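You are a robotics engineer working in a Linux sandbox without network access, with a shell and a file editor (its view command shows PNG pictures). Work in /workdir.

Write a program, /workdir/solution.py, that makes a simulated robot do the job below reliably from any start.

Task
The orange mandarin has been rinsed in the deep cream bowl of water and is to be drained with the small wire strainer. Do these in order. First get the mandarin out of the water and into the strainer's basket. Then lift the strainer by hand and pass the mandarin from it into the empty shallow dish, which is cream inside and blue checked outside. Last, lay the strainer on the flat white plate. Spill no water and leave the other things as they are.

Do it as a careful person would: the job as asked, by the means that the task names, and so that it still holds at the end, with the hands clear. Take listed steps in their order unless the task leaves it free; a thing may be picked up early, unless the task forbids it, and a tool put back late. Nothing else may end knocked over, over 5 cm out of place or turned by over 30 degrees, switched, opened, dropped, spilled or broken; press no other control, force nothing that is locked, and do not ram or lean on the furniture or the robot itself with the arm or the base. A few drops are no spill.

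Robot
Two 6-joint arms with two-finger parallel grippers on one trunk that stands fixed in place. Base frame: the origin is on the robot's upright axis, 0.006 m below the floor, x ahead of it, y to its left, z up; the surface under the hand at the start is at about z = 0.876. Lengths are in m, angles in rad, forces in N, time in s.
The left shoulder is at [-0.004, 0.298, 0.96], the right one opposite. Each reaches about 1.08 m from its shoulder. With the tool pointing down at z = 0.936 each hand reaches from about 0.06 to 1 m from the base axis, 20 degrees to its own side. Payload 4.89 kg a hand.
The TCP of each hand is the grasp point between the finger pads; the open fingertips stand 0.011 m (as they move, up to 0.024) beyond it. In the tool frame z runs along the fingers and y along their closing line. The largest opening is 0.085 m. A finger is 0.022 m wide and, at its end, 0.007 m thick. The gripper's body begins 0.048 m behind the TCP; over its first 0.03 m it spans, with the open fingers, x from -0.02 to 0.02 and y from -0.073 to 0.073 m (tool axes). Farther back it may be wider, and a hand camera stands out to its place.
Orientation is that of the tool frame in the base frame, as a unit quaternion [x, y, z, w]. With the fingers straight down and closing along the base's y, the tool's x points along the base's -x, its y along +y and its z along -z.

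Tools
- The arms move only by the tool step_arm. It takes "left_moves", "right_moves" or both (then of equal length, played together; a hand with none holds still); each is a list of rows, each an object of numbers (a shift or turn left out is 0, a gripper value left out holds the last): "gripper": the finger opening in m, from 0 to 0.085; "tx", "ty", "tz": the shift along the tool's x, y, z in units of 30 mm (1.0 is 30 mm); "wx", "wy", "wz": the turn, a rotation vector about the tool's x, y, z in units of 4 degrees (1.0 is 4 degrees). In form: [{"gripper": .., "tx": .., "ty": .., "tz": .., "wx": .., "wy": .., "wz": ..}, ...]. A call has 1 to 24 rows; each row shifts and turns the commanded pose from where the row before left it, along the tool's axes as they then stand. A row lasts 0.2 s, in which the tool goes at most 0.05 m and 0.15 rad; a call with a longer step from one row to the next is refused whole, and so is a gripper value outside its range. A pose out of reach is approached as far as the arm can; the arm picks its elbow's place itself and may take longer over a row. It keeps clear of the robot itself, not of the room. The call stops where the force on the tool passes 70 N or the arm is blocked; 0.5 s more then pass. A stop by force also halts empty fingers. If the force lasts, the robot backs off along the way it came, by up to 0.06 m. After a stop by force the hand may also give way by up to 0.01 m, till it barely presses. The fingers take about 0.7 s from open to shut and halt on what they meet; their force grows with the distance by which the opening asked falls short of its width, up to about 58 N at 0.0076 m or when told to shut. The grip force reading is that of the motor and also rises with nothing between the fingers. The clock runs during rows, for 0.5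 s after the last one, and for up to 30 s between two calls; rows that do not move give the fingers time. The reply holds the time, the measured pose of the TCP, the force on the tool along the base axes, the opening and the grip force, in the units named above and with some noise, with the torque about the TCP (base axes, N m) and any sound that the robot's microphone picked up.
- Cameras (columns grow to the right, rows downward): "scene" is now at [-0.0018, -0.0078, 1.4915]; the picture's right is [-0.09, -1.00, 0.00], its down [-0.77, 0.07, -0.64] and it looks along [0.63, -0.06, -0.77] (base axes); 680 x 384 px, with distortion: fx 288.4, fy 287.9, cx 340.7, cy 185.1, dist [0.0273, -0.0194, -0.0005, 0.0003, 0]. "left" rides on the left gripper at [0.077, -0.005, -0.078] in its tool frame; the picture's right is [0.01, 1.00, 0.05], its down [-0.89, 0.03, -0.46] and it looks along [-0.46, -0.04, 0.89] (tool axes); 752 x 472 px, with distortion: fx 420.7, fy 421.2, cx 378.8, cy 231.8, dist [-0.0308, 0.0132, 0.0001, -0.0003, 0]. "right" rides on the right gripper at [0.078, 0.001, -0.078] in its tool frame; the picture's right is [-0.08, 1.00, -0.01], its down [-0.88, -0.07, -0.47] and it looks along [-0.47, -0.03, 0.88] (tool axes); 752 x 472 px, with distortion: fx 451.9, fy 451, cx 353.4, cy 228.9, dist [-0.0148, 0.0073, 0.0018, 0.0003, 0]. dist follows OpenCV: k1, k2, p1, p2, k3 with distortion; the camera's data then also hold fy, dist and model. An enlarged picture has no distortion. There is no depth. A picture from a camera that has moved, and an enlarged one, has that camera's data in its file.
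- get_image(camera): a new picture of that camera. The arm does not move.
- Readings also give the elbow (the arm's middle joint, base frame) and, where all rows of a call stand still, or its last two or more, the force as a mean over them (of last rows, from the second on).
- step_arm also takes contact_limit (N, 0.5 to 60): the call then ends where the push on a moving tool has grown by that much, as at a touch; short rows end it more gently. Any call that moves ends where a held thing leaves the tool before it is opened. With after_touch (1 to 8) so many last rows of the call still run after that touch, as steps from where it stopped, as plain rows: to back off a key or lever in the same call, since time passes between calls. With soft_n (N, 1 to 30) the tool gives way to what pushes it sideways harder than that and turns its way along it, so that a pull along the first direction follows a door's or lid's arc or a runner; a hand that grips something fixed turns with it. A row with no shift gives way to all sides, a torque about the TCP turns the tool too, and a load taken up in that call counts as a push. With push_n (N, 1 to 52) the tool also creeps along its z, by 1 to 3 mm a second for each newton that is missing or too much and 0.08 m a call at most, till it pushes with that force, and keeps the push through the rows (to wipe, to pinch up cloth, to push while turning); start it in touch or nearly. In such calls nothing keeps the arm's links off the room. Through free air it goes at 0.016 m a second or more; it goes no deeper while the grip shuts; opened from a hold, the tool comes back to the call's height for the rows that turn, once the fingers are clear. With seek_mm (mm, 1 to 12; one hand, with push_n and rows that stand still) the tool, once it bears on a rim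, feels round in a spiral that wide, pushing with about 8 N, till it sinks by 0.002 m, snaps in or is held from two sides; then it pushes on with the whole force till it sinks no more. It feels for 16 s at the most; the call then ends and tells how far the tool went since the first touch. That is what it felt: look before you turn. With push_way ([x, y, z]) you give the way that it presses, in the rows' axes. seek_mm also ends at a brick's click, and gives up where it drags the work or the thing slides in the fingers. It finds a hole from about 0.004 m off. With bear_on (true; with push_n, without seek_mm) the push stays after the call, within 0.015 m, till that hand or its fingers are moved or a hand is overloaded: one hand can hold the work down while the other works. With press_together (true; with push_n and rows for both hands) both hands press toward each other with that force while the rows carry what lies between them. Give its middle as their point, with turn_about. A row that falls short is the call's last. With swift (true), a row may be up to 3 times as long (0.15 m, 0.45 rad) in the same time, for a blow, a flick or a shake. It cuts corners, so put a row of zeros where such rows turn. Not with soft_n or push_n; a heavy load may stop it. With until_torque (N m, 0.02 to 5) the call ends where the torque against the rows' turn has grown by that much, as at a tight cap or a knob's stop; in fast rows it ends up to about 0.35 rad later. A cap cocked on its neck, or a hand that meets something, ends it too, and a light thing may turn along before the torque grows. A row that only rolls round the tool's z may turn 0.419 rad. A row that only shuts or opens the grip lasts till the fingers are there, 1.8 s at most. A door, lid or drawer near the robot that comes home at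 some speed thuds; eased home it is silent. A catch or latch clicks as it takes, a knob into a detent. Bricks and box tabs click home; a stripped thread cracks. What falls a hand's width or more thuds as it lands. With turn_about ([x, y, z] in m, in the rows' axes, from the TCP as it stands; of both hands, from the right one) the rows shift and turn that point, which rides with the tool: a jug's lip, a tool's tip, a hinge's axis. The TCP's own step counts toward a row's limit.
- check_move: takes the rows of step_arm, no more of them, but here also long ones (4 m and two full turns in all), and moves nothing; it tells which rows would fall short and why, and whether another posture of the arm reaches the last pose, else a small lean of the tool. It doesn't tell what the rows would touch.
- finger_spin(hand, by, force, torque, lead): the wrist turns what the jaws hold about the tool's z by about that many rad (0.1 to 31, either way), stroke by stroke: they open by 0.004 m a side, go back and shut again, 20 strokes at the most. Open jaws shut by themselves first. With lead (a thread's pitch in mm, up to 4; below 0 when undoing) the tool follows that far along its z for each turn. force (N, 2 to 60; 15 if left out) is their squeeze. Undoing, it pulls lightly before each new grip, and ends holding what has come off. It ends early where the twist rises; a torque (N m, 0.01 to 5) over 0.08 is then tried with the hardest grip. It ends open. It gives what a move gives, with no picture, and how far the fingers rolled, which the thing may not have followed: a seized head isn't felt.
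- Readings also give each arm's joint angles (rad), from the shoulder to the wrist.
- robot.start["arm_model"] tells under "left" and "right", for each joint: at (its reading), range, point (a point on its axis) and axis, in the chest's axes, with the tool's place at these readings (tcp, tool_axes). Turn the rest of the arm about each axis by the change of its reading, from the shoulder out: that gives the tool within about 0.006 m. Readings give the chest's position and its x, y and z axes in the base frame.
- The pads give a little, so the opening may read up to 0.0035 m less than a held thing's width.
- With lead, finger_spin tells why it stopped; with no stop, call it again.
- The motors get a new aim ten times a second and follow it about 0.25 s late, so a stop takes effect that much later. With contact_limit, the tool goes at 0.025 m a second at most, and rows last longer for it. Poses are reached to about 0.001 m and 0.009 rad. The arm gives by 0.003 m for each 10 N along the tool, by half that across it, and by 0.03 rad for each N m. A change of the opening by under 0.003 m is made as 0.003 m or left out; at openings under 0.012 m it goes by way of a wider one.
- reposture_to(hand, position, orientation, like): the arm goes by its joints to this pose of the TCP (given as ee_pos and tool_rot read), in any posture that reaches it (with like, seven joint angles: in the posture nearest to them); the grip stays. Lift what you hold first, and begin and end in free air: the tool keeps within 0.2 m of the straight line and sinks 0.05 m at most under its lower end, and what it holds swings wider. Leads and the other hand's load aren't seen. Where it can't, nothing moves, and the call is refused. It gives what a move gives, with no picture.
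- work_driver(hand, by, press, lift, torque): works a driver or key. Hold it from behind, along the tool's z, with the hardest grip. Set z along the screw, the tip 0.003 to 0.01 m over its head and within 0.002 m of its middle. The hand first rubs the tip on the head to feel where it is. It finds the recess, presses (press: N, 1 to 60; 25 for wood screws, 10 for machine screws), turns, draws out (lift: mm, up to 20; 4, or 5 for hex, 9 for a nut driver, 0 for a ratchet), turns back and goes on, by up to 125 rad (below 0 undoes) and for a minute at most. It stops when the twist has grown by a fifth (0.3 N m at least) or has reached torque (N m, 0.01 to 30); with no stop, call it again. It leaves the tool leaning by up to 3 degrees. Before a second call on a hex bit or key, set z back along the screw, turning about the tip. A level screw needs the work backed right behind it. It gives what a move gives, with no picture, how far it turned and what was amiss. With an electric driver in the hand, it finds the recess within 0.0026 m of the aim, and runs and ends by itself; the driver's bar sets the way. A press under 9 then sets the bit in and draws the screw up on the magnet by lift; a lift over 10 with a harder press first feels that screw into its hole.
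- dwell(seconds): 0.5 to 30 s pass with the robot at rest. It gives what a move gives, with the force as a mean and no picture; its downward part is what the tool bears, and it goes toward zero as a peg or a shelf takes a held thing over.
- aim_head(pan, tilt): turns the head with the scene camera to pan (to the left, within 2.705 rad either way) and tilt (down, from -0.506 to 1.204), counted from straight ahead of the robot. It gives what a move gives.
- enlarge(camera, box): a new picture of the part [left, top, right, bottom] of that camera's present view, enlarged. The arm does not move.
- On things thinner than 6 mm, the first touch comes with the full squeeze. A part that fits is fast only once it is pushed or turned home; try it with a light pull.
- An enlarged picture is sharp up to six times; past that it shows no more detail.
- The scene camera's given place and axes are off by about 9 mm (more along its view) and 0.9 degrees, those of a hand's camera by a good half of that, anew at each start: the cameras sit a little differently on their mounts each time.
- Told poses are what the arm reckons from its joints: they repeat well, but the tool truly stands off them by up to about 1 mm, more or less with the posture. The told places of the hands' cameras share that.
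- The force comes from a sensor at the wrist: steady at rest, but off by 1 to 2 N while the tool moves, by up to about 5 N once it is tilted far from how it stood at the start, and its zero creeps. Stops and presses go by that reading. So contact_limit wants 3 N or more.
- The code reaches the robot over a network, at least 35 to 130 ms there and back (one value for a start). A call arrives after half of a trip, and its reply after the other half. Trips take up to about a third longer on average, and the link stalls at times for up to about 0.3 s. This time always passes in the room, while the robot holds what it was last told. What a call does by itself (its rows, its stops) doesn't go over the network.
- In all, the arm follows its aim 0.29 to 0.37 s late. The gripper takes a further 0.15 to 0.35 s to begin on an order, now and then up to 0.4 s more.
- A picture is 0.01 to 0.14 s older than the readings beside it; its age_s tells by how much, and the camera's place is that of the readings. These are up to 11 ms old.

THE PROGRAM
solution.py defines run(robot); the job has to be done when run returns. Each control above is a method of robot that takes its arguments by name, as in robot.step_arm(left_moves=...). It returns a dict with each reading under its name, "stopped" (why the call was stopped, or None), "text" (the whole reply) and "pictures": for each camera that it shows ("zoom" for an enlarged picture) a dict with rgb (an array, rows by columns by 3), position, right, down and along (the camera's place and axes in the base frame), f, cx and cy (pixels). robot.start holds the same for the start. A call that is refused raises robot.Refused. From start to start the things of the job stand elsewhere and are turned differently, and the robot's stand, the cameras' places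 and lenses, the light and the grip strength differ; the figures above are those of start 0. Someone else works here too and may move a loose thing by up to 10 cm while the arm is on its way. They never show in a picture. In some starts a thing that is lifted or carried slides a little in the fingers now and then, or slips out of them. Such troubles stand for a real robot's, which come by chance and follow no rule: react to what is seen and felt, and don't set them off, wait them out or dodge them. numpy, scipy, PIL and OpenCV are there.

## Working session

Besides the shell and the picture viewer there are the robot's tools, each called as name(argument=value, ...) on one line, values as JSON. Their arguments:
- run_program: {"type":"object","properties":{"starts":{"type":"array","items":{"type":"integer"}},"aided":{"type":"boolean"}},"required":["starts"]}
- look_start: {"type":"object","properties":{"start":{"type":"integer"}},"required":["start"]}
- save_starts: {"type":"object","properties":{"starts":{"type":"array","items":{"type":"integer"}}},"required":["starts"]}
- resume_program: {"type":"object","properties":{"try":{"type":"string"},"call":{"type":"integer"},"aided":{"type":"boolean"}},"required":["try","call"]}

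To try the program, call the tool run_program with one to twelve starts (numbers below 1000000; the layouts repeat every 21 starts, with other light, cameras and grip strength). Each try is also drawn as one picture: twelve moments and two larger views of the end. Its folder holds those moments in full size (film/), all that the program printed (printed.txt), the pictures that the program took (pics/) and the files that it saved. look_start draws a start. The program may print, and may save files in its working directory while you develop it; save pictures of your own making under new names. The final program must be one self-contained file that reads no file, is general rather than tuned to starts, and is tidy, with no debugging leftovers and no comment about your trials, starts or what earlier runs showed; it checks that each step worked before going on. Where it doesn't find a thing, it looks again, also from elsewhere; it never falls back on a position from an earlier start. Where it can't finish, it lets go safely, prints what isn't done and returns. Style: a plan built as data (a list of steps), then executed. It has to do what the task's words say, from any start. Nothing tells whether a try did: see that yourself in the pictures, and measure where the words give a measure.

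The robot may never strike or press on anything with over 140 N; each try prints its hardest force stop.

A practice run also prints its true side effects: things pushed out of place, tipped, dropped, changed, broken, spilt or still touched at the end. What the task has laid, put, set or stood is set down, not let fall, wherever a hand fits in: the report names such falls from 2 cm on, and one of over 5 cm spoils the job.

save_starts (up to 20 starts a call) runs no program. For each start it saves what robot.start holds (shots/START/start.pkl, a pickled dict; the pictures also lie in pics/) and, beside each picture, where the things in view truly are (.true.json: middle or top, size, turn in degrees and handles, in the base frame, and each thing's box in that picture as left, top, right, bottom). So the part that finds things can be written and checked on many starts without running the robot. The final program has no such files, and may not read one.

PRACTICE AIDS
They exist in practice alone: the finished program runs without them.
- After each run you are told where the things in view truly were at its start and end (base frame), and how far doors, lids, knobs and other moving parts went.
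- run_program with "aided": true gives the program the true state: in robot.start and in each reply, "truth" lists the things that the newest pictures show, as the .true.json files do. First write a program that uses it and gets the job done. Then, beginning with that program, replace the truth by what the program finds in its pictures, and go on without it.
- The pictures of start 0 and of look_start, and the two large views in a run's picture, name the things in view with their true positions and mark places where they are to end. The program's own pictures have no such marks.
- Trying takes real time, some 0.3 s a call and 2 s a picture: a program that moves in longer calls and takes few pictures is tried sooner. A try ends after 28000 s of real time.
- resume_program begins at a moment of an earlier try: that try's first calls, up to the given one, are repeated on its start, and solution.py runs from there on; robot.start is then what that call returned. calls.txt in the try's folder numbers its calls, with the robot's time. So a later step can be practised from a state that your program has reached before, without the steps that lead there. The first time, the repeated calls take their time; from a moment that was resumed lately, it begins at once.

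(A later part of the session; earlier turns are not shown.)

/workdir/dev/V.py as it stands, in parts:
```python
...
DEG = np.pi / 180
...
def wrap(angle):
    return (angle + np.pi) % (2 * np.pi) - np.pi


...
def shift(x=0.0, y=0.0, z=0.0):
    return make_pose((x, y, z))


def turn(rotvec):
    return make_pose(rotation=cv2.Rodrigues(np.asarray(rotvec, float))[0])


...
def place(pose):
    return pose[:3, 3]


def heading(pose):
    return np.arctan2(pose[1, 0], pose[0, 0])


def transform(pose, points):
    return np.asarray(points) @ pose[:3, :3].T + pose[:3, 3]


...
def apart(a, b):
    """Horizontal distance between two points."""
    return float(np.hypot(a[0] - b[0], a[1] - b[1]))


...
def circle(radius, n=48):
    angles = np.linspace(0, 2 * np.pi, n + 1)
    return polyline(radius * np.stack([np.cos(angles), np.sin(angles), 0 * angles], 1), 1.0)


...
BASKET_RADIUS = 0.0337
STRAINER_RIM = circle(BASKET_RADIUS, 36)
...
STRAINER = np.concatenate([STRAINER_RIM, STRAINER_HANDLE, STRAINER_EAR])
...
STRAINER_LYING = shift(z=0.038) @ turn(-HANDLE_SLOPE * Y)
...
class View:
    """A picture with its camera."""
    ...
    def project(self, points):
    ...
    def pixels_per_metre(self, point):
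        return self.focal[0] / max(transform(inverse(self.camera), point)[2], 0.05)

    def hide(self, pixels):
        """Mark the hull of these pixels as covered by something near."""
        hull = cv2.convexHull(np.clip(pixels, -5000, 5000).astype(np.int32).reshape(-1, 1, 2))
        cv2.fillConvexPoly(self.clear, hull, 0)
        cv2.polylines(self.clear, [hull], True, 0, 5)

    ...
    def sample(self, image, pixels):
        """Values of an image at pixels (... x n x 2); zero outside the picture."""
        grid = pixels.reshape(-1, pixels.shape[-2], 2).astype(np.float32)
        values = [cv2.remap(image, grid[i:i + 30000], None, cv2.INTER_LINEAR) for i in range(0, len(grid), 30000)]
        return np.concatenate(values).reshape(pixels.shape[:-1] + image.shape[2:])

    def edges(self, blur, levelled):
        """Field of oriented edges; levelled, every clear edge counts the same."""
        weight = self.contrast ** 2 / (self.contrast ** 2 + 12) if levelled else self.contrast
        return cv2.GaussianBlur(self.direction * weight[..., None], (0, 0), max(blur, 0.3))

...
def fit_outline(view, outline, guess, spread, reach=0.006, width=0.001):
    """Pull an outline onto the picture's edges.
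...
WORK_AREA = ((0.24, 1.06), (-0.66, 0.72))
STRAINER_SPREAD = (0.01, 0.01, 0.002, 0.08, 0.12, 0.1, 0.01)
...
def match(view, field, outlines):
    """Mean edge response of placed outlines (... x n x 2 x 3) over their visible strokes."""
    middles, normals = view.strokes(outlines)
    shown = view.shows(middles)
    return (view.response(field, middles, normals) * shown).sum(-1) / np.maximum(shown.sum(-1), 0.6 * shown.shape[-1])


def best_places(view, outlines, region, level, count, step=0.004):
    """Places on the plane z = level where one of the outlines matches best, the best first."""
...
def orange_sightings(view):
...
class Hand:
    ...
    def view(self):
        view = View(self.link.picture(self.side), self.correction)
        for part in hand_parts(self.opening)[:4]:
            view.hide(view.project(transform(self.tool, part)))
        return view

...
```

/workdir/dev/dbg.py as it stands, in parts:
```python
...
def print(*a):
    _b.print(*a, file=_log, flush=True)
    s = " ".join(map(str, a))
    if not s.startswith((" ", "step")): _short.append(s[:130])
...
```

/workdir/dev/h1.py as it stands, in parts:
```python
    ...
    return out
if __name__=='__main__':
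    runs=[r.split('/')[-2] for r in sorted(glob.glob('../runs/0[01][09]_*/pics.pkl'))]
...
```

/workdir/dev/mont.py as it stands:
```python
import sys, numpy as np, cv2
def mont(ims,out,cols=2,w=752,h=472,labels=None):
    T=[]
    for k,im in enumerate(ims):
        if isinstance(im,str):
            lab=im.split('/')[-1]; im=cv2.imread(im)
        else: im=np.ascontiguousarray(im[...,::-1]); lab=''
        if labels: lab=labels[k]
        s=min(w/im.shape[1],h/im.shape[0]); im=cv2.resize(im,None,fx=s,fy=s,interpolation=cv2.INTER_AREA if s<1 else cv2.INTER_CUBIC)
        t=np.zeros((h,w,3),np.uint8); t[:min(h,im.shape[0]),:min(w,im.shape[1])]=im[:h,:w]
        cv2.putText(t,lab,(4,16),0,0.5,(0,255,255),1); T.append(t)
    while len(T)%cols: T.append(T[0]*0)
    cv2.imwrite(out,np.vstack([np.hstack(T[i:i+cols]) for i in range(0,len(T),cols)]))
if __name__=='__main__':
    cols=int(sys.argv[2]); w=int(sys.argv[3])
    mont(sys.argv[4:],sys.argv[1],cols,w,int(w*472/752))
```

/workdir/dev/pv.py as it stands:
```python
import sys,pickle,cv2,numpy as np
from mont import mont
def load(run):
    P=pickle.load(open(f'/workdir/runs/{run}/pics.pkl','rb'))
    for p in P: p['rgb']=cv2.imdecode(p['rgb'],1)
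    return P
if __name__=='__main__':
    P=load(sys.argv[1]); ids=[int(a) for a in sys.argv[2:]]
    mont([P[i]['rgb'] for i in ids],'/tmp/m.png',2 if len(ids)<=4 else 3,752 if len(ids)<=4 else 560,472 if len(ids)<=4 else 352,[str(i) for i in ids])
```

run_program(starts=[4,7,12,13,14,15,16,17,18,19,20], aided=true)

```text
start 4: the program ran to its end; ended at 227 s after 114 calls; force stops 0; side effects: none; picture: runs/023_start4/film.png
truly, at the start (base frame, m): mandarin middle [0.493, 0.228, 0.9], turned -97.0 degrees; tea strainer middle [0.455, -0.2, 0.893], turned 156.0 degrees; checked dish middle [0.415, 0.047, 0.885], turned 176.0 degrees; side plate middle [0.781, 0.357, 0.879], turned 150.0 degrees; cereal bowl middle [0.493, 0.228, 0.903], turned -97.0 degrees; tea bag middle [0.644, 0.226, 0.872]; tea bag middle [0.645, 0.291, 0.872]; enamel mug middle [0.679, 0.134, 0.909], turned -174.0 degrees; sponge middle [0.647, -0.431, 0.886]; enamel mug middle [0.671, -0.027, 0.909], turned -131.0 degrees; milk pan middle [0.735, -0.305, 0.916], turned 133.0 degrees; linen drawer middle [0.526, -0.217, 0.74], slid to 0.0 (shut 0.0, open 0.36)
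truly, at the end (base frame, m): mandarin middle [0.403, 0.014, 0.897], turned 17.0 degrees; tea strainer middle [0.779, 0.363, 0.903], turned -75.0 degrees; checked dish middle [0.41, 0.037, 0.885], turned 176.0 degrees; side plate middle [0.781, 0.356, 0.879], turned 150.0 degrees; cereal bowl middle [0.493, 0.228, 0.903], turned -97.0 degrees; draining board middle [0.621, -0.65, 0.874], turned -87.0 degrees; dial middle [0.623, 0.694, 0.917], turned to 0.0 degrees (shut 0.0, open 355.0)
truly, parts that move: linen drawer slides from 0 (shut) to 360 (open) mm: 0 at the start, 0 to 0 on the way, 0 at the end; dial turns from 0 (shut) to 355 (open) degrees: 0 at the start, 0 to 0 on the way, 0 at the end; utensil drawer slides from 0 (shut) to 360 (open) mm: 0 at the start, 0 to 0 on the way, 0 at the end; washing-up liquid pump slides from 0 (shut) to 13 (open) mm: -0 at the start, -0 to -0 on the way, -0 at the end; spray bottle trigger turns from 0 (shut) to 20 (open) degrees: -0 at the start, -0 to -0 on the way, -0 at the end
Done. | cpu 13 pics 37

start 7: the program ran to its end; ended at 228 s after 111 calls; force stops 0; side effects: none; picture: runs/023_start7/film.png
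truly, at the start (base frame, m): mandarin middle [0.434, 0.284, 0.905], turned -96.0 degrees; tea strainer middle [0.547, -0.17, 0.898], turned 116.0 degrees; checked dish middle [0.386, 0.007, 0.89], turned -87.0 degrees; side plate middle [0.69, 0.476, 0.884], turned 162.0 degrees; tea bag middle [0.619, 0.319, 0.878]; tea bag middle [0.62, 0.254, 0.878]; cereal bowl middle [0.434, 0.284, 0.908], turned -96.0 degrees; enamel mug middle [0.61, 0.164, 0.914], turned 155.0 degrees; lid middle [0.972, 0.344, 1.084], turned -80.0 degrees; salt shaker middle [0.733, 0.641, 0.918], turned -117.0 degrees; sugar bowl lid middle [0.858, 0.175, 0.95], turned -83.0 degrees; still water bottle middle [0.972, 0.344, 0.981], turned -80.0 degrees; sugar bowl middle [0.858, 0.175, 0.907], turned -83.0 degrees; lid middle [0.966, 0.238, 0.973], turned -79.0 degrees; enamel mug middle [0.729, 0.018, 0.914], turned -178.0 degrees; dial middle [0.65, 0.731, 0.922], turned to 0.0 degrees (shut 0.0, open 355.0)
truly, at the end (base frame, m): mandarin middle [0.386, -0.026, 0.902], turned -110.0 degrees; tea strainer middle [0.688, 0.481, 0.908], turned -59.0 degrees; checked dish middle [0.378, -0.006, 0.89], turned -89.0 degrees; side plate middle [0.69, 0.476, 0.884], turned 161.0 degrees; cereal bowl middle [0.434, 0.284, 0.908], turned -96.0 degrees; draining board middle [0.611, -0.623, 0.88], turned -86.0 degrees; tea bag middle [0.619, 0.319, 0.878]; left igniter button middle [0.501, -0.886, 0.871], slid to -0.0 (shut 0.0, open 0.003)
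truly, parts that move: dial turns from 0 (shut) to 355 (open) degrees: 0 at the start, 0 to 0 on the way, 0 at the end; left igniter button slides from 0 (shut) to 3 (open) mm: -0 at the start, -0 to -0 on the way, -0 at the end; utensil drawer slides from 0 (shut) to 360 (open) mm: 0 at the start, 0 to 0 on the way, 0 at the end; linen drawer slides from 0 (shut) to 360 (open) mm: 0 at the start, 0 to 0 on the way, 0 at the end; fridge switch turns from 0 (shut) to 48 (open) degrees: 48 at the start, 48 to 48 on the way, 48 at the end; main switch turns from 0 (shut) to 48 (open) degrees: 48 at the start, 48 to 48 on the way, 48 at the end; water pump switch turns from 0 (shut) to 48 (open) degrees: 48 at the start, 48 to 48 on the way, 48 at the end; washing-up liquid pump slides from 0 (shut) to 13 (open) mm: -0 at the start, -0 to -0 on the way, -0 at the end
Done. | cpu 12 pics 36

start 12: the program ran to its end; ended at 165 s after 149 calls; force stops 0; side effects: none; picture: runs/023_start12/film.png
truly, at the start (base frame, m): mandarin middle [0.509, 0.208, 0.901], turned -71.0 degrees; tea strainer middle [0.511, -0.236, 0.894], turned 136.0 degrees; checked dish middle [0.549, -0.004, 0.885], turned 22.0 degrees; side plate middle [0.732, 0.47, 0.88], turned 75.0 degrees; cereal bowl middle [0.509, 0.208, 0.904], turned -71.0 degrees; tea bag middle [0.668, 0.277, 0.873]; tea bag middle [0.669, 0.212, 0.873]; enamel mug middle [0.668, 0.099, 0.91], turned -149.0 degrees; enamel mug middle [0.728, -0.075, 0.91], turned -153.0 degrees; sponge middle [0.73, -0.451, 0.886]; milk pan middle [0.795, -0.301, 0.919], turned 119.0 degrees; linen drawer middle [0.565, -0.234, 0.741], slid to 0.0 (shut 0.0, open 0.36); utensil drawer middle [0.516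, 0.439, 0.741], slid to 0.0 (shut 0.0, open 0.36)
truly, at the end (base frame, m): mandarin middle [0.509, 0.208, 0.901], turned -71.0 degrees; tea strainer middle [0.511, -0.236, 0.894], turned 136.0 degrees; checked dish middle [0.549, -0.004, 0.885], turned 22.0 degrees; side plate middle [0.732, 0.47, 0.88], turned 75.0 degrees; cereal bowl middle [0.509, 0.208, 0.904], turned -71.0 degrees; dial middle [0.67, 0.64, 0.918], turned to 0.0 degrees (shut 0.0, open 355.0)
truly, parts that move: linen drawer slides from 0 (shut) to 360 (open) mm: 0 at the start, 0 to 0 on the way, 0 at the end; utensil drawer slides from 0 (shut) to 360 (open) mm: 0 at the start, 0 to 0 on the way, 0 at the end; dial turns from 0 (shut) to 355 (open) degrees: 0 at the start, 0 to 0 on the way, 0 at the end; left igniter button slides from 0 (shut) to 3 (open) mm: -0 at the start, -0 to -0 on the way, -0 at the end; aisle light switch turns from 0 (shut) to 48 (open) degrees: -0 at the start, -0 to -0 on the way, -0 at the end; left hob knob turns from 0 (shut) to 150 (open) degrees: 0 at the start, 0 to 0 on the way, 0 at the end; fridge switch turns from 0 (shut) to 48 (open) degrees: 48 at the start, 48 to 48 on the way, 48 at the end; water pump switch turns from 0 (shut) to 48 (open) degrees: 48 at the start, 48 to 48 on the way, 48 at the end
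Setback: the strainer can't be made out from above | Setback: the strainer can't be made out from above | Setback: the strainer can't be made out from above | Setback: the strainer can't be made out from above | Setback: the strainer can't be made out from above | Setback: the strainer can't be made out from above | Setback: the strainer can't be made out from above | Setback: the strainer can't be made out from above | Not done: take the mandarin; set the mandarin in the basket; lift the strainer; tip the mandarin into the dish; take the strainer  | cpu 71 pics 105

start 13: the program ran to its end; ended at 167 s after 87 calls; force stops 0; side effects: none; picture: runs/023_start13/film.png
truly, at the start (base frame, m): mandarin middle [0.469, 0.233, 0.898], turned -95.0 degrees; tea strainer middle [0.511, -0.107, 0.89], turned 35.0 degrees; checked dish middle [0.406, 0.056, 0.882], turned -28.0 degrees; side plate middle [0.725, 0.412, 0.876], turned -74.0 degrees; tea bag middle [0.656, 0.281, 0.87]; cereal bowl middle [0.469, 0.233, 0.9], turned -95.0 degrees; tea bag middle [0.652, 0.216, 0.87]; enamel mug middle [0.684, 0.128, 0.906], turned 109.0 degrees; dial middle [0.709, 0.659, 0.914], turned to 0.0 degrees (shut 0.0, open 355.0); salt shaker middle [0.807, 0.596, 0.912], turned -80.0 degrees; kitchen timer middle [0.709, 0.659, 0.884], turned -117.0 degrees; milk pan middle [0.745, -0.374, 0.915], turned 65.0 degrees; enamel mug middle [0.763, -0.006, 0.906], turned 171.0 degrees; sugar bowl lid middle [0.855, 0.119, 0.943], turned -120.0 degrees; sponge middle [0.658, -0.449, 0.883]; utensil drawer middle [0.518, 0.455, 0.737], slid to 0.0 (shut 0.0, open 0.36)
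truly, at the end (base frame, m): mandarin middle [0.373, 0.07, 0.894], turned 135.0 degrees; tea strainer middle [0.727, 0.405, 0.9], turned 105.0 degrees; checked dish middle [0.396, 0.06, 0.882], turned -28.0 degrees; side plate middle [0.725, 0.413, 0.876], turned -74.0 degrees; draining board middle [0.585, -0.658, 0.872], turned -90.0 degrees; cereal bowl middle [0.469, 0.233, 0.9], turned -95.0 degrees
truly, parts that move: dial turns from 0 (shut) to 355 (open) degrees: 0 at the start, 0 to 0 on the way, 0 at the end; utensil drawer slides from 0 (shut) to 360 (open) mm: 0 at the start, 0 to 0 on the way, 0 at the end; linen drawer slides from 0 (shut) to 360 (open) mm: 0 at the start, 0 to 0 on the way, 0 at the end; washing-up liquid pump slides from 0 (shut) to 13 (open) mm: -0 at the start, -0 to -0 on the way, -0 at the end; spray bottle trigger turns from 0 (shut) to 20 (open) degrees: -0 at the start, -0 to -0 on the way, -0 at the end
Done. | cpu 11 pics 30

start 14: the program ran to its end; ended at 221 s after 111 calls; force stops 0; side effects: none; picture: runs/023_start14/film.png
truly, at the start (base frame, m): mandarin middle [0.517, 0.094, 0.894], turned -85.0 degrees; tea strainer middle [0.448, -0.359, 0.887], turned 36.0 degrees; checked dish middle [0.484, -0.102, 0.878], turned -58.0 degrees; side plate middle [0.858, 0.235, 0.873], turned 83.0 degrees; enamel mug middle [0.682, -0.217, 0.903], turned 173.0 degrees; cereal bowl middle [0.517, 0.094, 0.897], turned -85.0 degrees; milk pan middle [0.73, -0.453, 0.909], turned 98.0 degrees; sponge middle [0.628, -0.592, 0.879]; kettle lid middle [0.882, -0.288, 0.976], turned 149.0 degrees; stove kettle middle [0.893, -0.296, 0.955], turned 149.0 degrees; main switch middle [0.899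, -0.46, 0.932], turned to 48.0 degrees (shut 0.0, open 48.0); water pump switch middle [0.895, -0.506, 0.932], turned to 48.0 degrees (shut 0.0, open 48.0); linen drawer middle [0.499, -0.353, 0.734], slid to 0.0 (shut 0.0, open 0.36); tea bag middle [0.671, 0.071, 0.866]; fridge switch middle [0.891, -0.551, 0.932], turned to 48.0 degrees (shut 0.0, open 48.0)
truly, at the end (base frame, m): mandarin middle [0.456, -0.121, 0.89], turned -128.0 degrees; tea strainer middle [0.854, 0.241, 0.897], turned -60.0 degrees; checked dish middle [0.475, -0.108, 0.878], turned -59.0 degrees; side plate middle [0.858, 0.235, 0.873], turned 83.0 degrees; draining board middle [0.54, -0.795, 0.868], turned -94.0 degrees; sponge middle [0.628, -0.592, 0.879]
truly, parts that move: main switch turns from 0 (shut) to 48 (open) degrees: 48 at the start, 48 to 48 on the way, 48 at the end; water pump switch turns from 0 (shut) to 48 (open) degrees: 48 at the start, 48 to 48 on the way, 48 at the end; linen drawer slides from 0 (shut) to 360 (open) mm: 0 at the start, 0 to 0 on the way, 0 at the end; fridge switch turns from 0 (shut) to 48 (open) degrees: 48 at the start, 48 to 48 on the way, 48 at the end; utensil drawer slides from 0 (shut) to 360 (open) mm: 0 at the start, 0 to 0 on the way, 0 at the end; dial turns from 0 (shut) to 355 (open) degrees: 0 at the start, 0 to 0 on the way, 0 at the end; washing-up liquid pump slides from 0 (shut) to 13 (open) mm: -0 at the start, -0 to -0 on the way, -0 at the end; spray bottle trigger turns from 0 (shut) to 20 (open) degrees: -0 at the start, -0 to -0 on the way, -0 at the end
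Done. | cpu 12 pics 36

start 15: the program ran to its end; ended at 169 s after 88 calls; force stops 0; side effects: none; picture: runs/023_start15/film.png
truly, at the start (base frame, m): mandarin middle [0.423, 0.235, 0.906], turned -96.0 degrees; tea strainer middle [0.448, -0.123, 0.899], turned -93.0 degrees; checked dish middle [0.406, 0.08, 0.89], turned 94.0 degrees; side plate middle [0.669, 0.467, 0.885], turned 7.0 degrees; tea bag middle [0.601, 0.311, 0.878]; tea bag middle [0.604, 0.246, 0.878]; cereal bowl middle [0.423, 0.235, 0.909], turned -96.0 degrees; enamel mug middle [0.669, 0.166, 0.915], turned 113.0 degrees; sponge middle [0.677, -0.415, 0.891]; lid middle [0.937, 0.364, 1.085], turned -54.0 degrees; enamel mug middle [0.612, -0.023, 0.915], turned -112.0 degrees; sugar bowl lid middle [0.807, 0.122, 0.957], turned -56.0 degrees; milk pan middle [0.824, -0.3, 0.924], turned 105.0 degrees; sugar bowl middle [0.807, 0.122, 0.91], turned -56.0 degrees; still water bottle middle [0.937, 0.364, 0.981], turned -54.0 degrees
truly, at the end (base frame, m): mandarin middle [0.384, 0.095, 0.902], turned 96.0 degrees; tea strainer middle [0.676, 0.461, 0.909], turned 135.0 degrees; checked dish middle [0.402, 0.082, 0.89], turned 93.0 degrees; side plate middle [0.669, 0.467, 0.885], turned 8.0 degrees; cereal bowl middle [0.423, 0.235, 0.909], turned -96.0 degrees; draining board middle [0.626, -0.63, 0.88], turned -84.0 degrees; dial middle [0.583, 0.718, 0.923], turned to 0.0 degrees (shut 0.0, open 355.0); tea bag middle [0.601, 0.311, 0.878]; kitchen timer middle [0.583, 0.718, 0.892], turned -47.0 degrees
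truly, parts that move: dial turns from 0 (shut) to 355 (open) degrees: 0 at the start, 0 to 0 on the way, 0 at the end; utensil drawer slides from 0 (shut) to 360 (open) mm: 0 at the start, 0 to 0 on the way, 0 at the end; linen drawer slides from 0 (shut) to 360 (open) mm: 0 at the start, 0 to 0 on the way, 0 at the end; washing-up liquid pump slides from 0 (shut) to 13 (open) mm: -0 at the start, -0 to -0 on the way, -0 at the end; spray bottle trigger turns from 0 (shut) to 20 (open) degrees: -0 at the start, -0 to -0 on the way, -0 at the end
Done. | cpu 10 pics 30

start 16: the program ran to its end; ended at 155 s after 148 calls; force stops 0; side effects: none; picture: runs/023_start16/film.png
truly, at the start (base frame, m): mandarin middle [0.494, 0.267, 0.895], turned -77.0 degrees; tea strainer middle [0.566, -0.207, 0.887], turned 128.0 degrees; checked dish middle [0.565, 0.003, 0.879], turned 162.0 degrees; side plate middle [0.808, 0.325, 0.874], turned -88.0 degrees; cereal bowl middle [0.494, 0.267, 0.898], turned -77.0 degrees; tea bag middle [0.681, 0.24, 0.867]; tea bag middle [0.678, 0.305, 0.867]; sponge middle [0.748, -0.359, 0.88]; enamel mug middle [0.738, 0.095, 0.904], turned -147.0 degrees; milk pan middle [0.854, -0.265, 0.91], turned 69.0 degrees; enamel mug middle [0.711, -0.04, 0.904], turned -85.0 degrees; sugar bowl lid middle [0.874, 0.154, 0.939], turned -108.0 degrees; sugar bowl middle [0.874, 0.154, 0.896], turned -108.0 degrees; linen drawer middle [0.589, -0.209, 0.734], slid to 0.0 (shut 0.0, open 0.36)
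truly, at the end (base frame, m): mandarin middle [0.494, 0.267, 0.895], turned -77.0 degrees; tea strainer middle [0.566, -0.207, 0.887], turned 128.0 degrees; checked dish middle [0.565, 0.003, 0.879], turned 162.0 degrees; side plate middle [0.808, 0.325, 0.874], turned -88.0 degrees; cereal bowl middle [0.494, 0.267, 0.898], turned -77.0 degrees
truly, parts that move: linen drawer slides from 0 (shut) to 360 (open) mm: 0 at the start, 0 to 0 on the way, 0 at the end; utensil drawer slides from 0 (shut) to 360 (open) mm: 0 at the start, 0 to 0 on the way, 0 at the end; dial turns from 0 (shut) to 355 (open) degrees: 0 at the start, 0 to 0 on the way, 0 at the end; left igniter button slides from 0 (shut) to 3 (open) mm: -0 at the start, -0 to -0 on the way, -0 at the end; left hob knob turns from 0 (shut) to 150 (open) degrees: 0 at the start, 0 to 0 on the way, 0 at the end; aisle light switch turns from 0 (shut) to 48 (open) degrees: -0 at the start, -0 to -0 on the way, -0 at the end
Setback: the strainer can't be made out from above | Setback: the strainer can't be made out from above | Setback: the strainer can't be made out from above | Setback: the strainer can't be made out from above | Setback: the strainer can't be made out from above | Setback: the strainer can't be made out from above | Setback: the strainer can't be made out from above | Setback: the strainer can't be made out from above | Not done: take the mandarin; set the mandarin in the basket; lift the strainer; tip the mandarin into the dish; take the strainer  | cpu 69 pics 103

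start 17: the program ran to its end; ended at 172 s after 88 calls; force stops 0; side effects: none; picture: runs/023_start17/film.png
truly, at the start (base frame, m): mandarin middle [0.458, 0.098, 0.892], turned -84.0 degrees; tea strainer middle [0.507, -0.33, 0.884], turned 169.0 degrees; checked dish middle [0.423, -0.082, 0.876], turned -21.0 degrees; side plate middle [0.8, 0.267, 0.871], turned -61.0 degrees; cereal bowl middle [0.458, 0.098, 0.895], turned -84.0 degrees; enamel mug middle [0.606, -0.064, 0.901], turned -154.0 degrees; tea bag middle [0.648, 0.054, 0.864]; tea bag middle [0.658, 0.118, 0.864]; enamel mug middle [0.603, -0.197, 0.901], turned 177.0 degrees; sponge middle [0.586, -0.609, 0.877]
truly, at the end (base frame, m): mandarin middle [0.41, -0.097, 0.888], turned -11.0 degrees; tea strainer middle [0.793, 0.267, 0.895], turned 15.0 degrees; checked dish middle [0.422, -0.082, 0.876], turned -21.0 degrees; side plate middle [0.8, 0.267, 0.871], turned -61.0 degrees; sponge middle [0.586, -0.609, 0.877]; draining board middle [0.493, -0.808, 0.866], turned -96.0 degrees; dial middle [0.712, 0.487, 0.909], turned to 0.0 degrees (shut 0.0, open 355.0)
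truly, parts that move: dial turns from 0 (shut) to 355 (open) degrees: 0 at the start, 0 to 0 on the way, 0 at the end; utensil drawer slides from 0 (shut) to 360 (open) mm: 0 at the start, 0 to 0 on the way, 0 at the end; linen drawer slides from 0 (shut) to 360 (open) mm: 0 at the start, 0 to 0 on the way, 0 at the end; washing-up liquid pump slides from 0 (shut) to 13 (open) mm: -0 at the start, -0 to -0 on the way, -0 at the end; spray bottle trigger turns from 0 (shut) to 20 (open) degrees: -0 at the start, -0 to -0 on the way, -0 at the end
Done. | cpu 10 pics 30

start 18: the program ran to its end; ended at 220 s after 109 calls; force stops 0; side effects: none; picture: runs/023_start18/film.png
truly, at the start (base frame, m): mandarin middle [0.466, 0.254, 0.903], turned -93.0 degrees; tea strainer middle [0.501, -0.156, 0.895], turned 96.0 degrees; checked dish middle [0.521, 0.063, 0.887], turned -77.0 degrees; side plate middle [0.784, 0.353, 0.882], turned -100.0 degrees; cereal bowl middle [0.466, 0.254, 0.906], turned -93.0 degrees; tea bag middle [0.647, 0.3, 0.875]; tea bag middle [0.651, 0.235, 0.875]; enamel mug middle [0.665, 0.125, 0.912], turned -166.0 degrees; enamel mug middle [0.72, -0.024, 0.912], turned -124.0 degrees
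truly, at the end (base frame, m): mandarin middle [0.501, 0.038, 0.899], turned -129.0 degrees; tea strainer middle [0.783, 0.361, 0.906], turned -90.0 degrees; checked dish middle [0.514, 0.057, 0.887], turned -77.0 degrees; side plate middle [0.784, 0.352, 0.882], turned -100.0 degrees; cereal bowl middle [0.466, 0.254, 0.906], turned -93.0 degrees; dial middle [0.649, 0.692, 0.92], turned to 0.0 degrees (shut 0.0, open 355.0)
truly, parts that move: dial turns from 0 (shut) to 355 (open) degrees: 0 at the start, 0 to 0 on the way, 0 at the end; utensil drawer slides from 0 (shut) to 360 (open) mm: 0 at the start, 0 to 0 on the way, 0 at the end; linen drawer slides from 0 (shut) to 360 (open) mm: 0 at the start, 0 to 0 on the way, 0 at the end; main switch turns from 0 (shut) to 48 (open) degrees: 48 at the start, 48 to 48 on the way, 48 at the end; water pump switch turns from 0 (shut) to 48 (open) degrees: 48 at the start, 48 to 48 on the way, 48 at the end; washing-up liquid pump slides from 0 (shut) to 13 (open) mm: -0 at the start, -0 to -0 on the way, -0 at the end; spray bottle trigger turns from 0 (shut) to 20 (open) degrees: -0 at the start, -0 to -0 on the way, -0 at the end
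Done. | cpu 12 pics 35

start 19: the program ran to its end; ended at 169 s after 86 calls; force stops 0; side effects: none; picture: runs/023_start19/film.png
truly, at the start (base frame, m): mandarin middle [0.449, 0.269, 0.903], turned -102.0 degrees; tea strainer middle [0.381, -0.136, 0.896], turned 74.0 degrees; checked dish middle [0.454, 0.067, 0.887], turned 17.0 degrees; side plate middle [0.726, 0.503, 0.882], turned -174.0 degrees; cereal bowl middle [0.449, 0.269, 0.906], turned -102.0 degrees; tea bag middle [0.613, 0.237, 0.875]; tea bag middle [0.613, 0.302, 0.875]; enamel mug middle [0.662, 0.157, 0.912], turned 180.0 degrees; sugar bowl lid middle [0.788, 0.126, 0.944], turned -45.0 degrees; sugar bowl middle [0.788, 0.126, 0.903], turned -45.0 degrees
truly, at the end (base frame, m): mandarin middle [0.43, 0.096, 0.899], turned -96.0 degrees; tea strainer middle [0.729, 0.498, 0.906], turned 119.0 degrees; checked dish middle [0.442, 0.077, 0.887], turned 18.0 degrees; side plate middle [0.726, 0.504, 0.882], turned -174.0 degrees; cereal bowl middle [0.449, 0.269, 0.906], turned -102.0 degrees; draining board middle [0.6, -0.64, 0.877], turned -87.0 degrees; tea bag middle [0.613, 0.302, 0.875]; dial middle [0.63, 0.704, 0.92], turned to 0.0 degrees (shut 0.0, open 355.0)
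truly, parts that move: dial turns from 0 (shut) to 355 (open) degrees: 0 at the start, 0 to 0 on the way, 0 at the end; utensil drawer slides from 0 (shut) to 360 (open) mm: 0 at the start, 0 to 0 on the way, 0 at the end; linen drawer slides from 0 (shut) to 360 (open) mm: 0 at the start, 0 to 0 on the way, 0 at the end; washing-up liquid pump slides from 0 (shut) to 13 (open) mm: -0 at the start, -0 to -0 on the way, -0 at the end; spray bottle trigger turns from 0 (shut) to 20 (open) degrees: -0 at the start, -0 to -0 on the way, -0 at the end
Done. | cpu 12 pics 30

start 20: the program ran to its end; ended at 296 s after 124 calls; force stops 0; side effects: none; picture: runs/023_start20/film.png
truly, at the start (base frame, m): mandarin middle [0.492, 0.194, 0.9], turned -107.0 degrees; tea strainer middle [0.431, -0.297, 0.892], turned 45.0 degrees; checked dish middle [0.526, -0.021, 0.884], turned -153.0 degrees; side plate middle [0.824, 0.281, 0.879], turned 50.0 degrees; cereal bowl middle [0.492, 0.194, 0.903], turned -107.0 degrees; milk pan middle [0.677, -0.396, 0.917], turned 48.0 degrees; sponge middle [0.655, -0.452, 0.885]; enamel mug middle [0.654, -0.076, 0.909], turned -144.0 degrees; tea bag middle [0.668, 0.168, 0.872]; tea bag middle [0.674, 0.233, 0.872]
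truly, at the end (base frame, m): mandarin middle [0.46, -0.264, 0.916], turned -103.0 degrees; tea strainer middle [0.431, -0.295, 0.893], turned 45.0 degrees; checked dish middle [0.526, -0.021, 0.884], turned -153.0 degrees; side plate middle [0.824, 0.281, 0.879], turned 50.0 degrees; draining board middle [0.569, -0.703, 0.874], turned -92.0 degrees; cereal bowl middle [0.492, 0.194, 0.903], turned -107.0 degrees
truly, parts that move: utensil drawer slides from 0 (shut) to 360 (open) mm: 0 at the start, 0 to 0 on the way, 0 at the end; dial turns from 0 (shut) to 355 (open) degrees: 0 at the start, 0 to 0 on the way, 0 at the end; linen drawer slides from 0 (shut) to 360 (open) mm: 0 at the start, 0 to 0 on the way, 0 at the end
Setback: the left hand fell short | Setback: the left hand fell short | Setback: the left hand fell short | Setback: the left hand fell short | Setback: the left hand fell short | Setback: the left hand fell short | Setback: the left hand fell short | Setback: the left hand fell short | Not done: lift the strainer; tip the mandarin into the dish; take the strainer in a hand that reaches the plate; lay the strainer  | cpu 14 pics 32
```

```bash
cd /workdir/dev; for s in 12 16; do grep -v truth ../runs/023_start$s/log.txt | sed -n 8,42p | cut -c1-170; echo; done; grep -A14 -m1 "step: lift" ../runs/023_start20/log.txt | cut -c1-200
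```

```text
    #8 t10 right rows 13 [0.36, -0.6202, 1.2] w 0.0853 0.1 F [-0.1, -0.3, 0.5] q6 -0.97 
    #9 pic 3 right
step: find the things
    #10 pic 4 scene
    #11 pic 5 scene
  spot strainer True [773.5 -689.8 892.4] err [262.5 -453.8 -1.6] ypr [73.1 -15.1 -5.9] [(0.73, 0.99), (0.74, 1.0), (0.72, 1.0), (0.53, 1.0)]
  spot dish True [539.8 -7.8 900.0] err [-9.2 -3.8 15.0] [(1.0, 1.01)]
  spot plate False  [(0.48, 1.0)]
  spot mandarin False  None
    #12 pic 6 scene
  spot plate True [706.3 460.3 890.0] err [-25.7 -9.7 10.0] [(1.0, 0.98), (0.34, 1.01), (0.44, 0.99)]
  spot bowl True [494.8 202.3 936.0] err [-14.2 -5.7 32.0] [(0.83, 0.99)]
  spot mandarin True [495.6 202.8 901.0] err [-13.4 -5.2 -0.0] in bowl [(0.83, 0.99)]
    #13 pic 7 scene
step: feel the height of the counter
    #14 pic 8 scene
    #15 t16 left rows 1 [0.3804, 0.4796, 1.2006] w 0.0183 0.1 F [0.5, -0.7, 0.2] q6 -0.607 
    #16 t18 left rows 8 [0.4591, 0.4303, 1.0089] w 0.0183 0.1 F [0.3, 0.0, 0.3] q6 -0.367 
    #17 t22 left rows 18 [0.4589, 0.4302, 0.9187] w 0.0183 0.0 F [0.7, 0.0, 0.4] q6 -0.377 
    #18 t28 left rows 24 [0.4591, 0.4303, 0.8948] w 0.0183 0.0 F [0.3, -0.1, 0.4] q6 -0.377 stopped in row 22 (left hand): the force on the tool changed by as much as was
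    #19 t29 left rows 6 [0.4587, 0.4301, 0.9545] w 0.0183 0.0 F [-0.4, -0.1, -0.2] q6 -0.377 
step: take the mandarin
  choose the viewpoint right 0.96 of 33
    #20 t32 left rows 9 [0.3811, 0.479, 1.2002] w 0.0183 0.0 F [-0.1, -0.3, -0.5] q6 -0.602 
    #21 t35 right rows 11 [0.6767, -0.6481, 1.0874] w 0.0853 0.1 F [-1.3, -0.6, -0.7] q6 -0.735 
    #22 pic 9 right
  spot strainer False  [(0.12, 1.01), (0.1, 1.0), (0.42, 1.0), (0.43, 1.0), (0.26, 1.0), (0.36, 1.0)]
    #23 pic 10 scene
    #24 pic 11 scene
  spot strainer True [756.5 -655.6 894.4] err [245.5 -419.6 0.4] ypr [52.8 -13.6 1.4] [(0.71, 0.99), (0.72, 1.0), (0.69, 1.0), (0.59, 1.0)]
  choose the viewpoint right 0.56 of 33
    #25 t39 right rows 5 [0.7102, -0.6351, 1.109] w 0.0853 0.1 F [-1.5, -0.7, -0.9] q6 -0.735 
    #26 pic 12 right
  spot strainer False  [(0.11, 1.0), (0.11, 1.0), (0.33, 1.0), (0.39, 1.0), (0.26, 1.0), (0.36, 1.0)]
    #27 pic 13 scene

    #8 t10 right rows 13 [0.36, -0.6208, 1.2006] w 0.0853 0.1 F [-0.5, -0.2, -0.6] q6 -0.972 
    #9 pic 3 right
step: find the things
    #10 pic 4 scene
    #11 pic 5 scene
  spot strainer True [755.8 -673.6 892.6] err [189.8 -466.6 5.6] ypr [50.2 -14.4 1.8] [(0.77, 1.0), (0.72, 1.0), (0.76, 1.0), (0.55, 1.01)]
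  spot dish True [553.2 -10.5 900.0] err [-11.8 -13.5 21.0] [(0.87, 0.99), (0.44, 0.97)]
  spot plate False  []
  spot mandarin False  None
    #12 pic 6 scene
  spot plate True [789.0 300.4 890.0] err [-19.0 -24.6 16.0] [(1.0, 0.96)]
  spot bowl True [485.1 250.0 936.0] err [-8.9 -17.0 38.0] [(0.83, 0.95)]
  spot mandarin True [487.8 250.6 901.0] err [-6.2 -16.4 6.0] in bowl [(0.83, 0.95)]
    #13 pic 7 scene
step: feel the height of the counter
    #14 pic 8 scene
    #15 t16 left rows 1 [0.3804, 0.4793, 1.1996] w 0.0177 0.1 F [-0.5, -0.8, -0.5] q6 -0.607 
    #16 t18 left rows 8 [0.4853, 0.4909, 1.009] w 0.0177 0.0 F [-0.6, -0.7, -1.1] q6 -0.482 
    #17 t22 left rows 19 [0.4853, 0.491, 0.9197] w 0.0177 0.1 F [-0.4, -0.3, -0.6] q6 -0.482 
    #18 t28 left rows 24 [0.485, 0.491, 0.8911] w 0.0177 0.0 F [0.2, -0.8, -0.9] q6 -0.482 
    #19 t30 left rows 23 [0.485, 0.4911, 0.8879] w 0.0177 0.0 F [-0.4, -0.8, -0.2] q6 -0.482 stopped in row 5 (left hand): the force on the tool changed by as much as was
    #20 t32 left rows 6 [0.4847, 0.4908, 0.9477] w 0.0177 0.0 F [-0.7, -0.5, -0.8] q6 -0.482 
step: take the mandarin
  choose the viewpoint right 0.91 of 33
    #21 t34 left rows 10 [0.3799, 0.4804, 1.2003] w 0.0177 0.0 F [-0.2, -0.5, -1.5] q6 -0.611 
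    #22 t37 right rows 12 [0.7103, -0.6586, 1.1027] w 0.0853 0.1 F [-1.9, -0.5, -0.5] q6 -0.213 
    #23 pic 9 right
  spot strainer False  [(0.12, 1.01), (0.11, 1.01), (0.58, 0.99), (0.25, 0.99), (0.22, 1.0), (0.42, 1.0)]
    #24 pic 10 scene
    #25 pic 11 scene
  spot strainer True [753.6 -674.9 891.6] err [187.6 -467.9 4.6] ypr [20.1 -8.7 1.4] [(0.82, 1.0), (0.49, 1.0), (0.71, 1.0), (0.66, 1.0)]
  choose the viewpoint right 0.45 of 33
    #26 t41 right rows 4 [0.7089, -0.6606, 1.109] w 0.0853 0.1 F [-1.2, 0.1, -1.4] q6 -0.216 
    #27 pic 12 right
  spot strainer False  [(0.19, 1.0), (0.23, 1.0), (0.34, 0.98), (0.27, 1.0), (0.29, 1.0), (0.24, 1.0)]

step: lift the strainer
  choose the viewpoint left 1.06 of 31
    #44 t82 right rows 12 [0.3597, -0.6204, 1.199] w 0.0769 0.0 F [0.4, 0.3, 0.1] q6 -0.974 
    #45 t87 left rows 21 [0.3942, -0.2504, 1.1054] w 0.0176 0.1 F [0.7, -0.1, -0.5] q6 0.878 
    #46 pic 16 left
  spot strainer True [429.4 -294.9 893.6] err [-1.6 0.1 0.6] ypr [45.6 -12.8 1.6] [(0.86, 1.0), (0.33, 1.0)]
    #47 t89 left rows 1 [0.3949, -0.2505, 1.1053] w 0.0403 0.0 F [0.2, -0.3, -0.9] q6 0.878 
  choose the strainer left 3.73 of 6
    #48 t94 left rows 24 [0.3026, -0.0969, 1.1061] w 0.0403 0.1 F [-1.5, 0.5, 0.7] q6 -1.131 
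    #49 t96 left rows 7 [0.3916, -0.2372, 0.9909] w 0.0403 0.0 F [-1.3, 0.6, 0.8] q6 -1.141 
Setback: the left hand fell short
    #50 t97 left rows 4 [0.3907, -0.237, 1.0088] w 0.0403 0.1 F [-1.4, 1.0, 0.2] q6 -1.141 
  choose the viewpoint right 0.38 of 53
    #51 t102 left rows 21 [0.3786, 0.48, 1.2002] w 0.0403 0.0 F [-0.2, -0.4, 0.5] q6 -0.613 
    #52 t106 right rows 12 [0.429, -0.2833, 1.1126] w 0.0769 0.0 F [0.8, -0.5, 0.2] q6 0.202 
```

```bash
cd /workdir/dev; python3 - <<'E'
from pv import *
A=load('023_start12');B=load('023_start16');C=load('023_start20')
mont([A[5]['rgb'],B[5]['rgb'],A[6]['rgb'],B[6]['rgb']],'/tmp/m.png',2,752,472,list('abcd'))
E
grep -n "^ *49\b" -A3 ../runs/023_start20/calls.txt | cut -c1-600; grep -B2 -A1 "fell short" ../runs/023_start20/log.txt | cut -c1-130| head -12; ls ../runs/023_start20/ ../runs/023_start20/film
```

```text
49:49 95.8 s step_arm
50-50 97.4 s step_arm
51-51 102.3 s step_arm
52-52 105.5 s step_arm
    #48 t94 left rows 24 [0.3026, -0.0969, 1.1061] w 0.0403 0.1 F [-1.5, 0.5, 0.7] q6 -1.131 
    #49 t96 left rows 7 [0.3916, -0.2372, 0.9909] w 0.0403 0.0 F [-1.3, 0.6, 0.8] q6 -1.141 
Setback: the left hand fell short
    #50 t97 left rows 4 [0.3907, -0.237, 1.0088] w 0.0403 0.1 F [-1.4, 1.0, 0.2] q6 -1.141 
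--
    #58 t120 left rows 24 [0.3043, -0.1016, 1.1097] w 0.0403 0.1 F [-1.4, 0.7, 0.9] q6 -1.061 
    #59 t122 left rows 8 [0.4152, -0.2631, 0.9812] w 0.0403 0.1 F [-1.0, 0.9, 0.8] q6 -1.086 
Setback: the left hand fell short
    #60 t124 left rows 5 [0.415, -0.263, 1.0094] w 0.0403 0.1 F [-0.9, 0.6, 0.3] q6 -1.086 
--
    #68 t147 left rows 24 [0.3045, -0.1031, 1.1045] w 0.0403 0.0 F [-1.1, 0.5, 0.5] q6 -1.026 
    #69 t150 left rows 8 [0.4191, -0.2627, 0.9799] w 0.0403 0.1 F [-1.5, 0.8, 1.2] q6 -1.056 
../runs/023_start20/:
calls.txt
film
film.png
log.txt
pics
pics.pkl
printed.txt
solution.py

../runs/023_start20/film:
00_0s.png
01_14s.png
02_36s.png
03_54s.png
04_75s.png
05_94s.png
06_123s.png
07_147s.png
08_178s.png
09_212s.png
10_256s.png
11_296s.png
```

View /tmp/m.png

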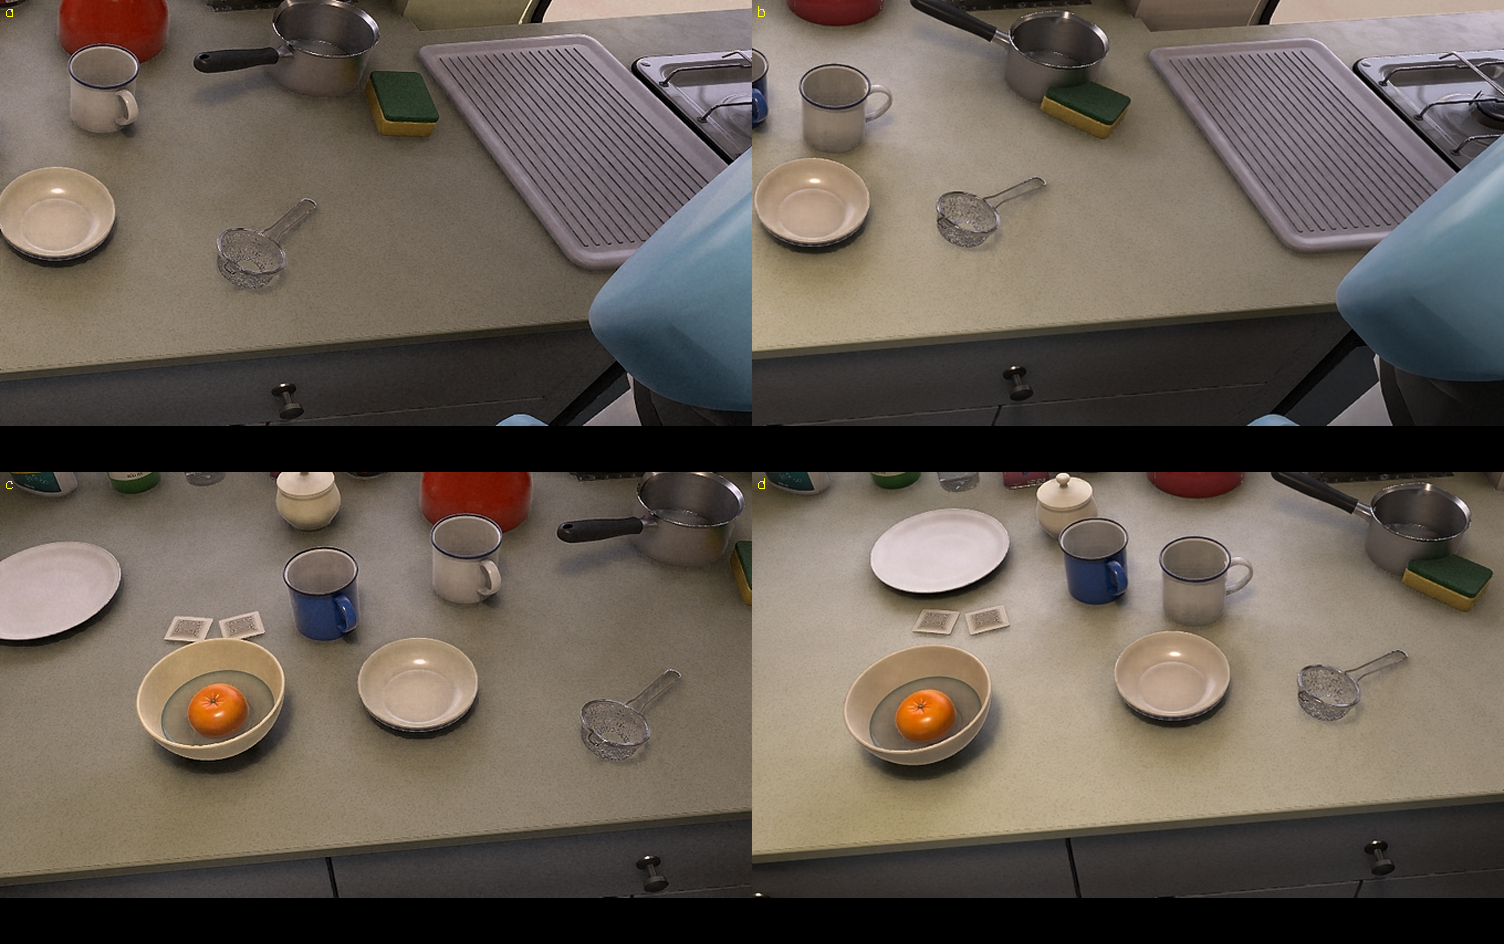

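```bash
cd /workdir/dev; cat > h2.py <<'E'
import sys,glob,pickle; from V import *; from pv import load
from multiprocessing import Pool
cv2.setNumThreads(1)
def one(run):
    out=[]; P=load(run)
    T=[p['T'] for p in P if 'strainer' in p['T']][0]
    for k in (5,6,7):
        p=P[k]; view=View(p); level=.87
        for s in orange_sightings(view): view.hide(s.hull)
        turned=lambda o,n: np.array([transform(turn(2*np.pi*k/n*Z)@STRAINER_LYING,o) for k in range(n)])
        whole=turned(STRAINER,120); S=[]
        for i,point in enumerate(best_places(view,turned(circle(BASKET_RADIUS,18),4),WORK_AREA,level,30)):
            field=view.edges(.002*view.pixels_per_metre(point),levelled=True)
            rim,wires=(match(view,field,part+point) for part in np.split(whole,[len(STRAINER_RIM)],1))
            sc=np.minimum(rim,wires)+(rim+wires)/2
            pose=shift(*point)@turn(2*np.pi*sc.argmax()/120*Z)@STRAINER_LYING
            S.append((sc.max(),i,pose))
        S.sort(key=lambda s:-s[0])
        for j,(sc,i,pose) in enumerate(S):
            true=apart(transform(pose,[-.0475,0,0]),T['strainer']['centre'])<.05 and abs(wrap(heading(pose)-T['strainer']['yaw']*DEG))<.3
            if j<4 or true:
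                f=fit_outline(view,STRAINER,pose,STRAINER_SPREAD)
                halo=np.array([(x,y,0) for x in np.arange(-.15,-.07,.005) for y in (-.03,-.025,-.02,.02,.025,.03)])
                busy=view.sample(view.contrast**2/(view.contrast**2+12),view.project(transform(f.pose,halo))).mean()
                fine=match(view,view.edges(.001*view.pixels_per_metre(place(pose)),True),transform(f.pose,STRAINER))
                out.append((run,k,bool(true),i,j,sc,f.support,busy,fine))
    return out
if __name__=='__main__':
    runs=[r.split('/')[-2] for g in sys.argv[1:] for r in sorted(glob.glob(f'../runs/{g}_*/pics.pkl'))]
    R=sum(Pool(2).map(one,runs),[]); pickle.dump(R,open('/tmp/h2.pkl','wb'))
    for run in runs:
        s=run
        for k in (5,6):
            t=[r for r in R if r[0]==run and r[1]==k and r[2]]
            s+=' | '+(str(np.round(max(t,key=lambda r:r[5])[3:],2).tolist()) if t else 'none')
        f=[r for r in R if r[0]==run and not r[2] and r[6]>.55]
        print(s,' F',[np.round(max(f,key=lambda r:r[c])[5:],2).tolist() for c in (8,)] if f else '')
E
time python3 h2.py 009 010 023
```

```text
009_start0 | [6.0, 0.0, 0.83, 0.84, 0.12, 0.59] | [11.0, 0.0, 0.89, 0.89, 0.13, 0.59]  F [[0.67, 0.58, 0.53, 0.42]]
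009_start1 | [1.0, 0.0, 0.94, 0.88, 0.1, 0.61] | [4.0, 0.0, 0.98, 0.91, 0.11, 0.64]  F [[0.81, 0.7, 0.44, 0.49]]
009_start11 | [0.0, 0.0, 0.93, 0.91, 0.1, 0.61] | [5.0, 0.0, 0.98, 0.92, 0.1, 0.63]  F [[0.59, 0.65, 0.3, 0.53]]
009_start2 | [0.0, 0.0, 1.14, 0.98, 0.11, 0.72] | [0.0, 0.0, 1.17, 0.97, 0.11, 0.73]  F [[0.58, 0.71, 0.61, 0.45]]
010_start10 | [0.0, 0.0, 0.8, 0.89, 0.11, 0.55] | [1.0, 1.0, 0.81, 0.81, 0.13, 0.55]  F [[0.96, 0.6, 0.39, 0.55]]
010_start2 | [0.0, 0.0, 1.21, 1.0, 0.1, 0.73] | [0.0, 0.0, 1.18, 0.97, 0.11, 0.73]  F [[0.65, 0.69, 0.7, 0.42]]
010_start3 | [25.0, 1.0, 0.69, 0.76, 0.09, 0.46] | none  F [[0.61, 0.68, 0.29, 0.51]]
010_start4 | [4.0, 0.0, 0.73, 0.8, 0.06, 0.47] | [18.0, 0.0, 0.71, 0.85, 0.07, 0.5]  F [[0.65, 0.68, 0.35, 0.47]]
010_start5 | [4.0, 17.0, 0.53, 0.58, 0.06, 0.38] | [15.0, 0.0, 0.89, 0.86, 0.06, 0.61]  F [[0.83, 0.56, 0.56, 0.54]]
010_start6 | [4.0, 0.0, 0.91, 0.84, 0.05, 0.6] | [5.0, 0.0, 0.96, 0.85, 0.09, 0.63]  F [[0.74, 0.68, 0.42, 0.57]]
010_start7 | [6.0, 0.0, 0.84, 0.93, 0.13, 0.57] | [14.0, 0.0, 0.8, 0.9, 0.11, 0.56]  F [[0.73, 0.75, 0.65, 0.52]]
010_start8 | [0.0, 0.0, 0.82, 0.88, 0.12, 0.64] | [3.0, 0.0, 0.85, 0.89, 0.14, 0.66]  F [[0.69, 0.81, 0.66, 0.5]]
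010_start9 | [8.0, 0.0, 0.68, 0.8, 0.06, 0.46] | [13.0, 0.0, 0.75, 0.81, 0.1, 0.49]  F [[0.59, 0.59, 0.34, 0.45]]
023_start12 | none | [24.0, 2.0, 0.53, 0.7, 0.08, 0.38]  F [[0.68, 0.73, 0.59, 0.44]]
023_start13 | [0.0, 0.0, 1.01, 0.97, 0.07, 0.71] | [0.0, 0.0, 1.0, 0.94, 0.07, 0.7]  F [[0.82, 0.58, 0.21, 0.53]]
023_start14 | [0.0, 0.0, 1.06, 0.95, 0.1, 0.68] | [0.0, 13.0, 0.4, 0.95, 0.0, 0.51]  F [[0.7, 0.6, 0.01, 0.55]]
023_start15 | [0.0, 0.0, 1.04, 0.94, 0.08, 0.66] | [1.0, 0.0, 1.07, 0.91, 0.11, 0.67]  F [[0.66, 0.81, 0.62, 0.47]]
023_start16 | [8.0, 26.0, 0.28, 0.68, 0.09, 0.38] | [15.0, 23.0, 0.27, 0.63, 0.11, 0.4]  F [[0.72, 0.72, 0.49, 0.47]]
023_start17 | [9.0, 0.0, 0.7, 0.79, 0.06, 0.47] | [16.0, 0.0, 0.8, 0.81, 0.07, 0.5]  F [[0.62, 0.57, 0.21, 0.42]]
023_start18 | [0.0, 0.0, 1.22, 0.97, 0.13, 0.75] | [1.0, 0.0, 1.22, 0.94, 0.15, 0.75]  F [[0.73, 0.83, 0.77, 0.55]]
023_start19 | [0.0, 0.0, 1.2, 0.95, 0.09, 0.74] | [0.0, 0.0, 1.22, 0.93, 0.09, 0.75]  F [[0.63, 0.67, 0.59, 0.44]]
023_start20 | [2.0, 0.0, 1.0, 0.91, 0.09, 0.64] | [7.0, 1.0, 0.82, 0.9, 0.08, 0.64]  F [[0.72, 0.58, 0.36, 0.56]]
023_start4 | none | [9.0, 0.0, 0.7, 0.83, 0.05, 0.49]  F [[0.68, 0.69, 0.34, 0.48]]
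023_start7 | [7.0, 0.0, 0.82, 0.88, 0.13, 0.58] | [14.0, 0.0, 0.8, 0.87, 0.11, 0.57]  F [[0.73, 0.75, 0.65, 0.52]]
real	0m53.743s
user	1m43.337s
sys	0m0.730s
```

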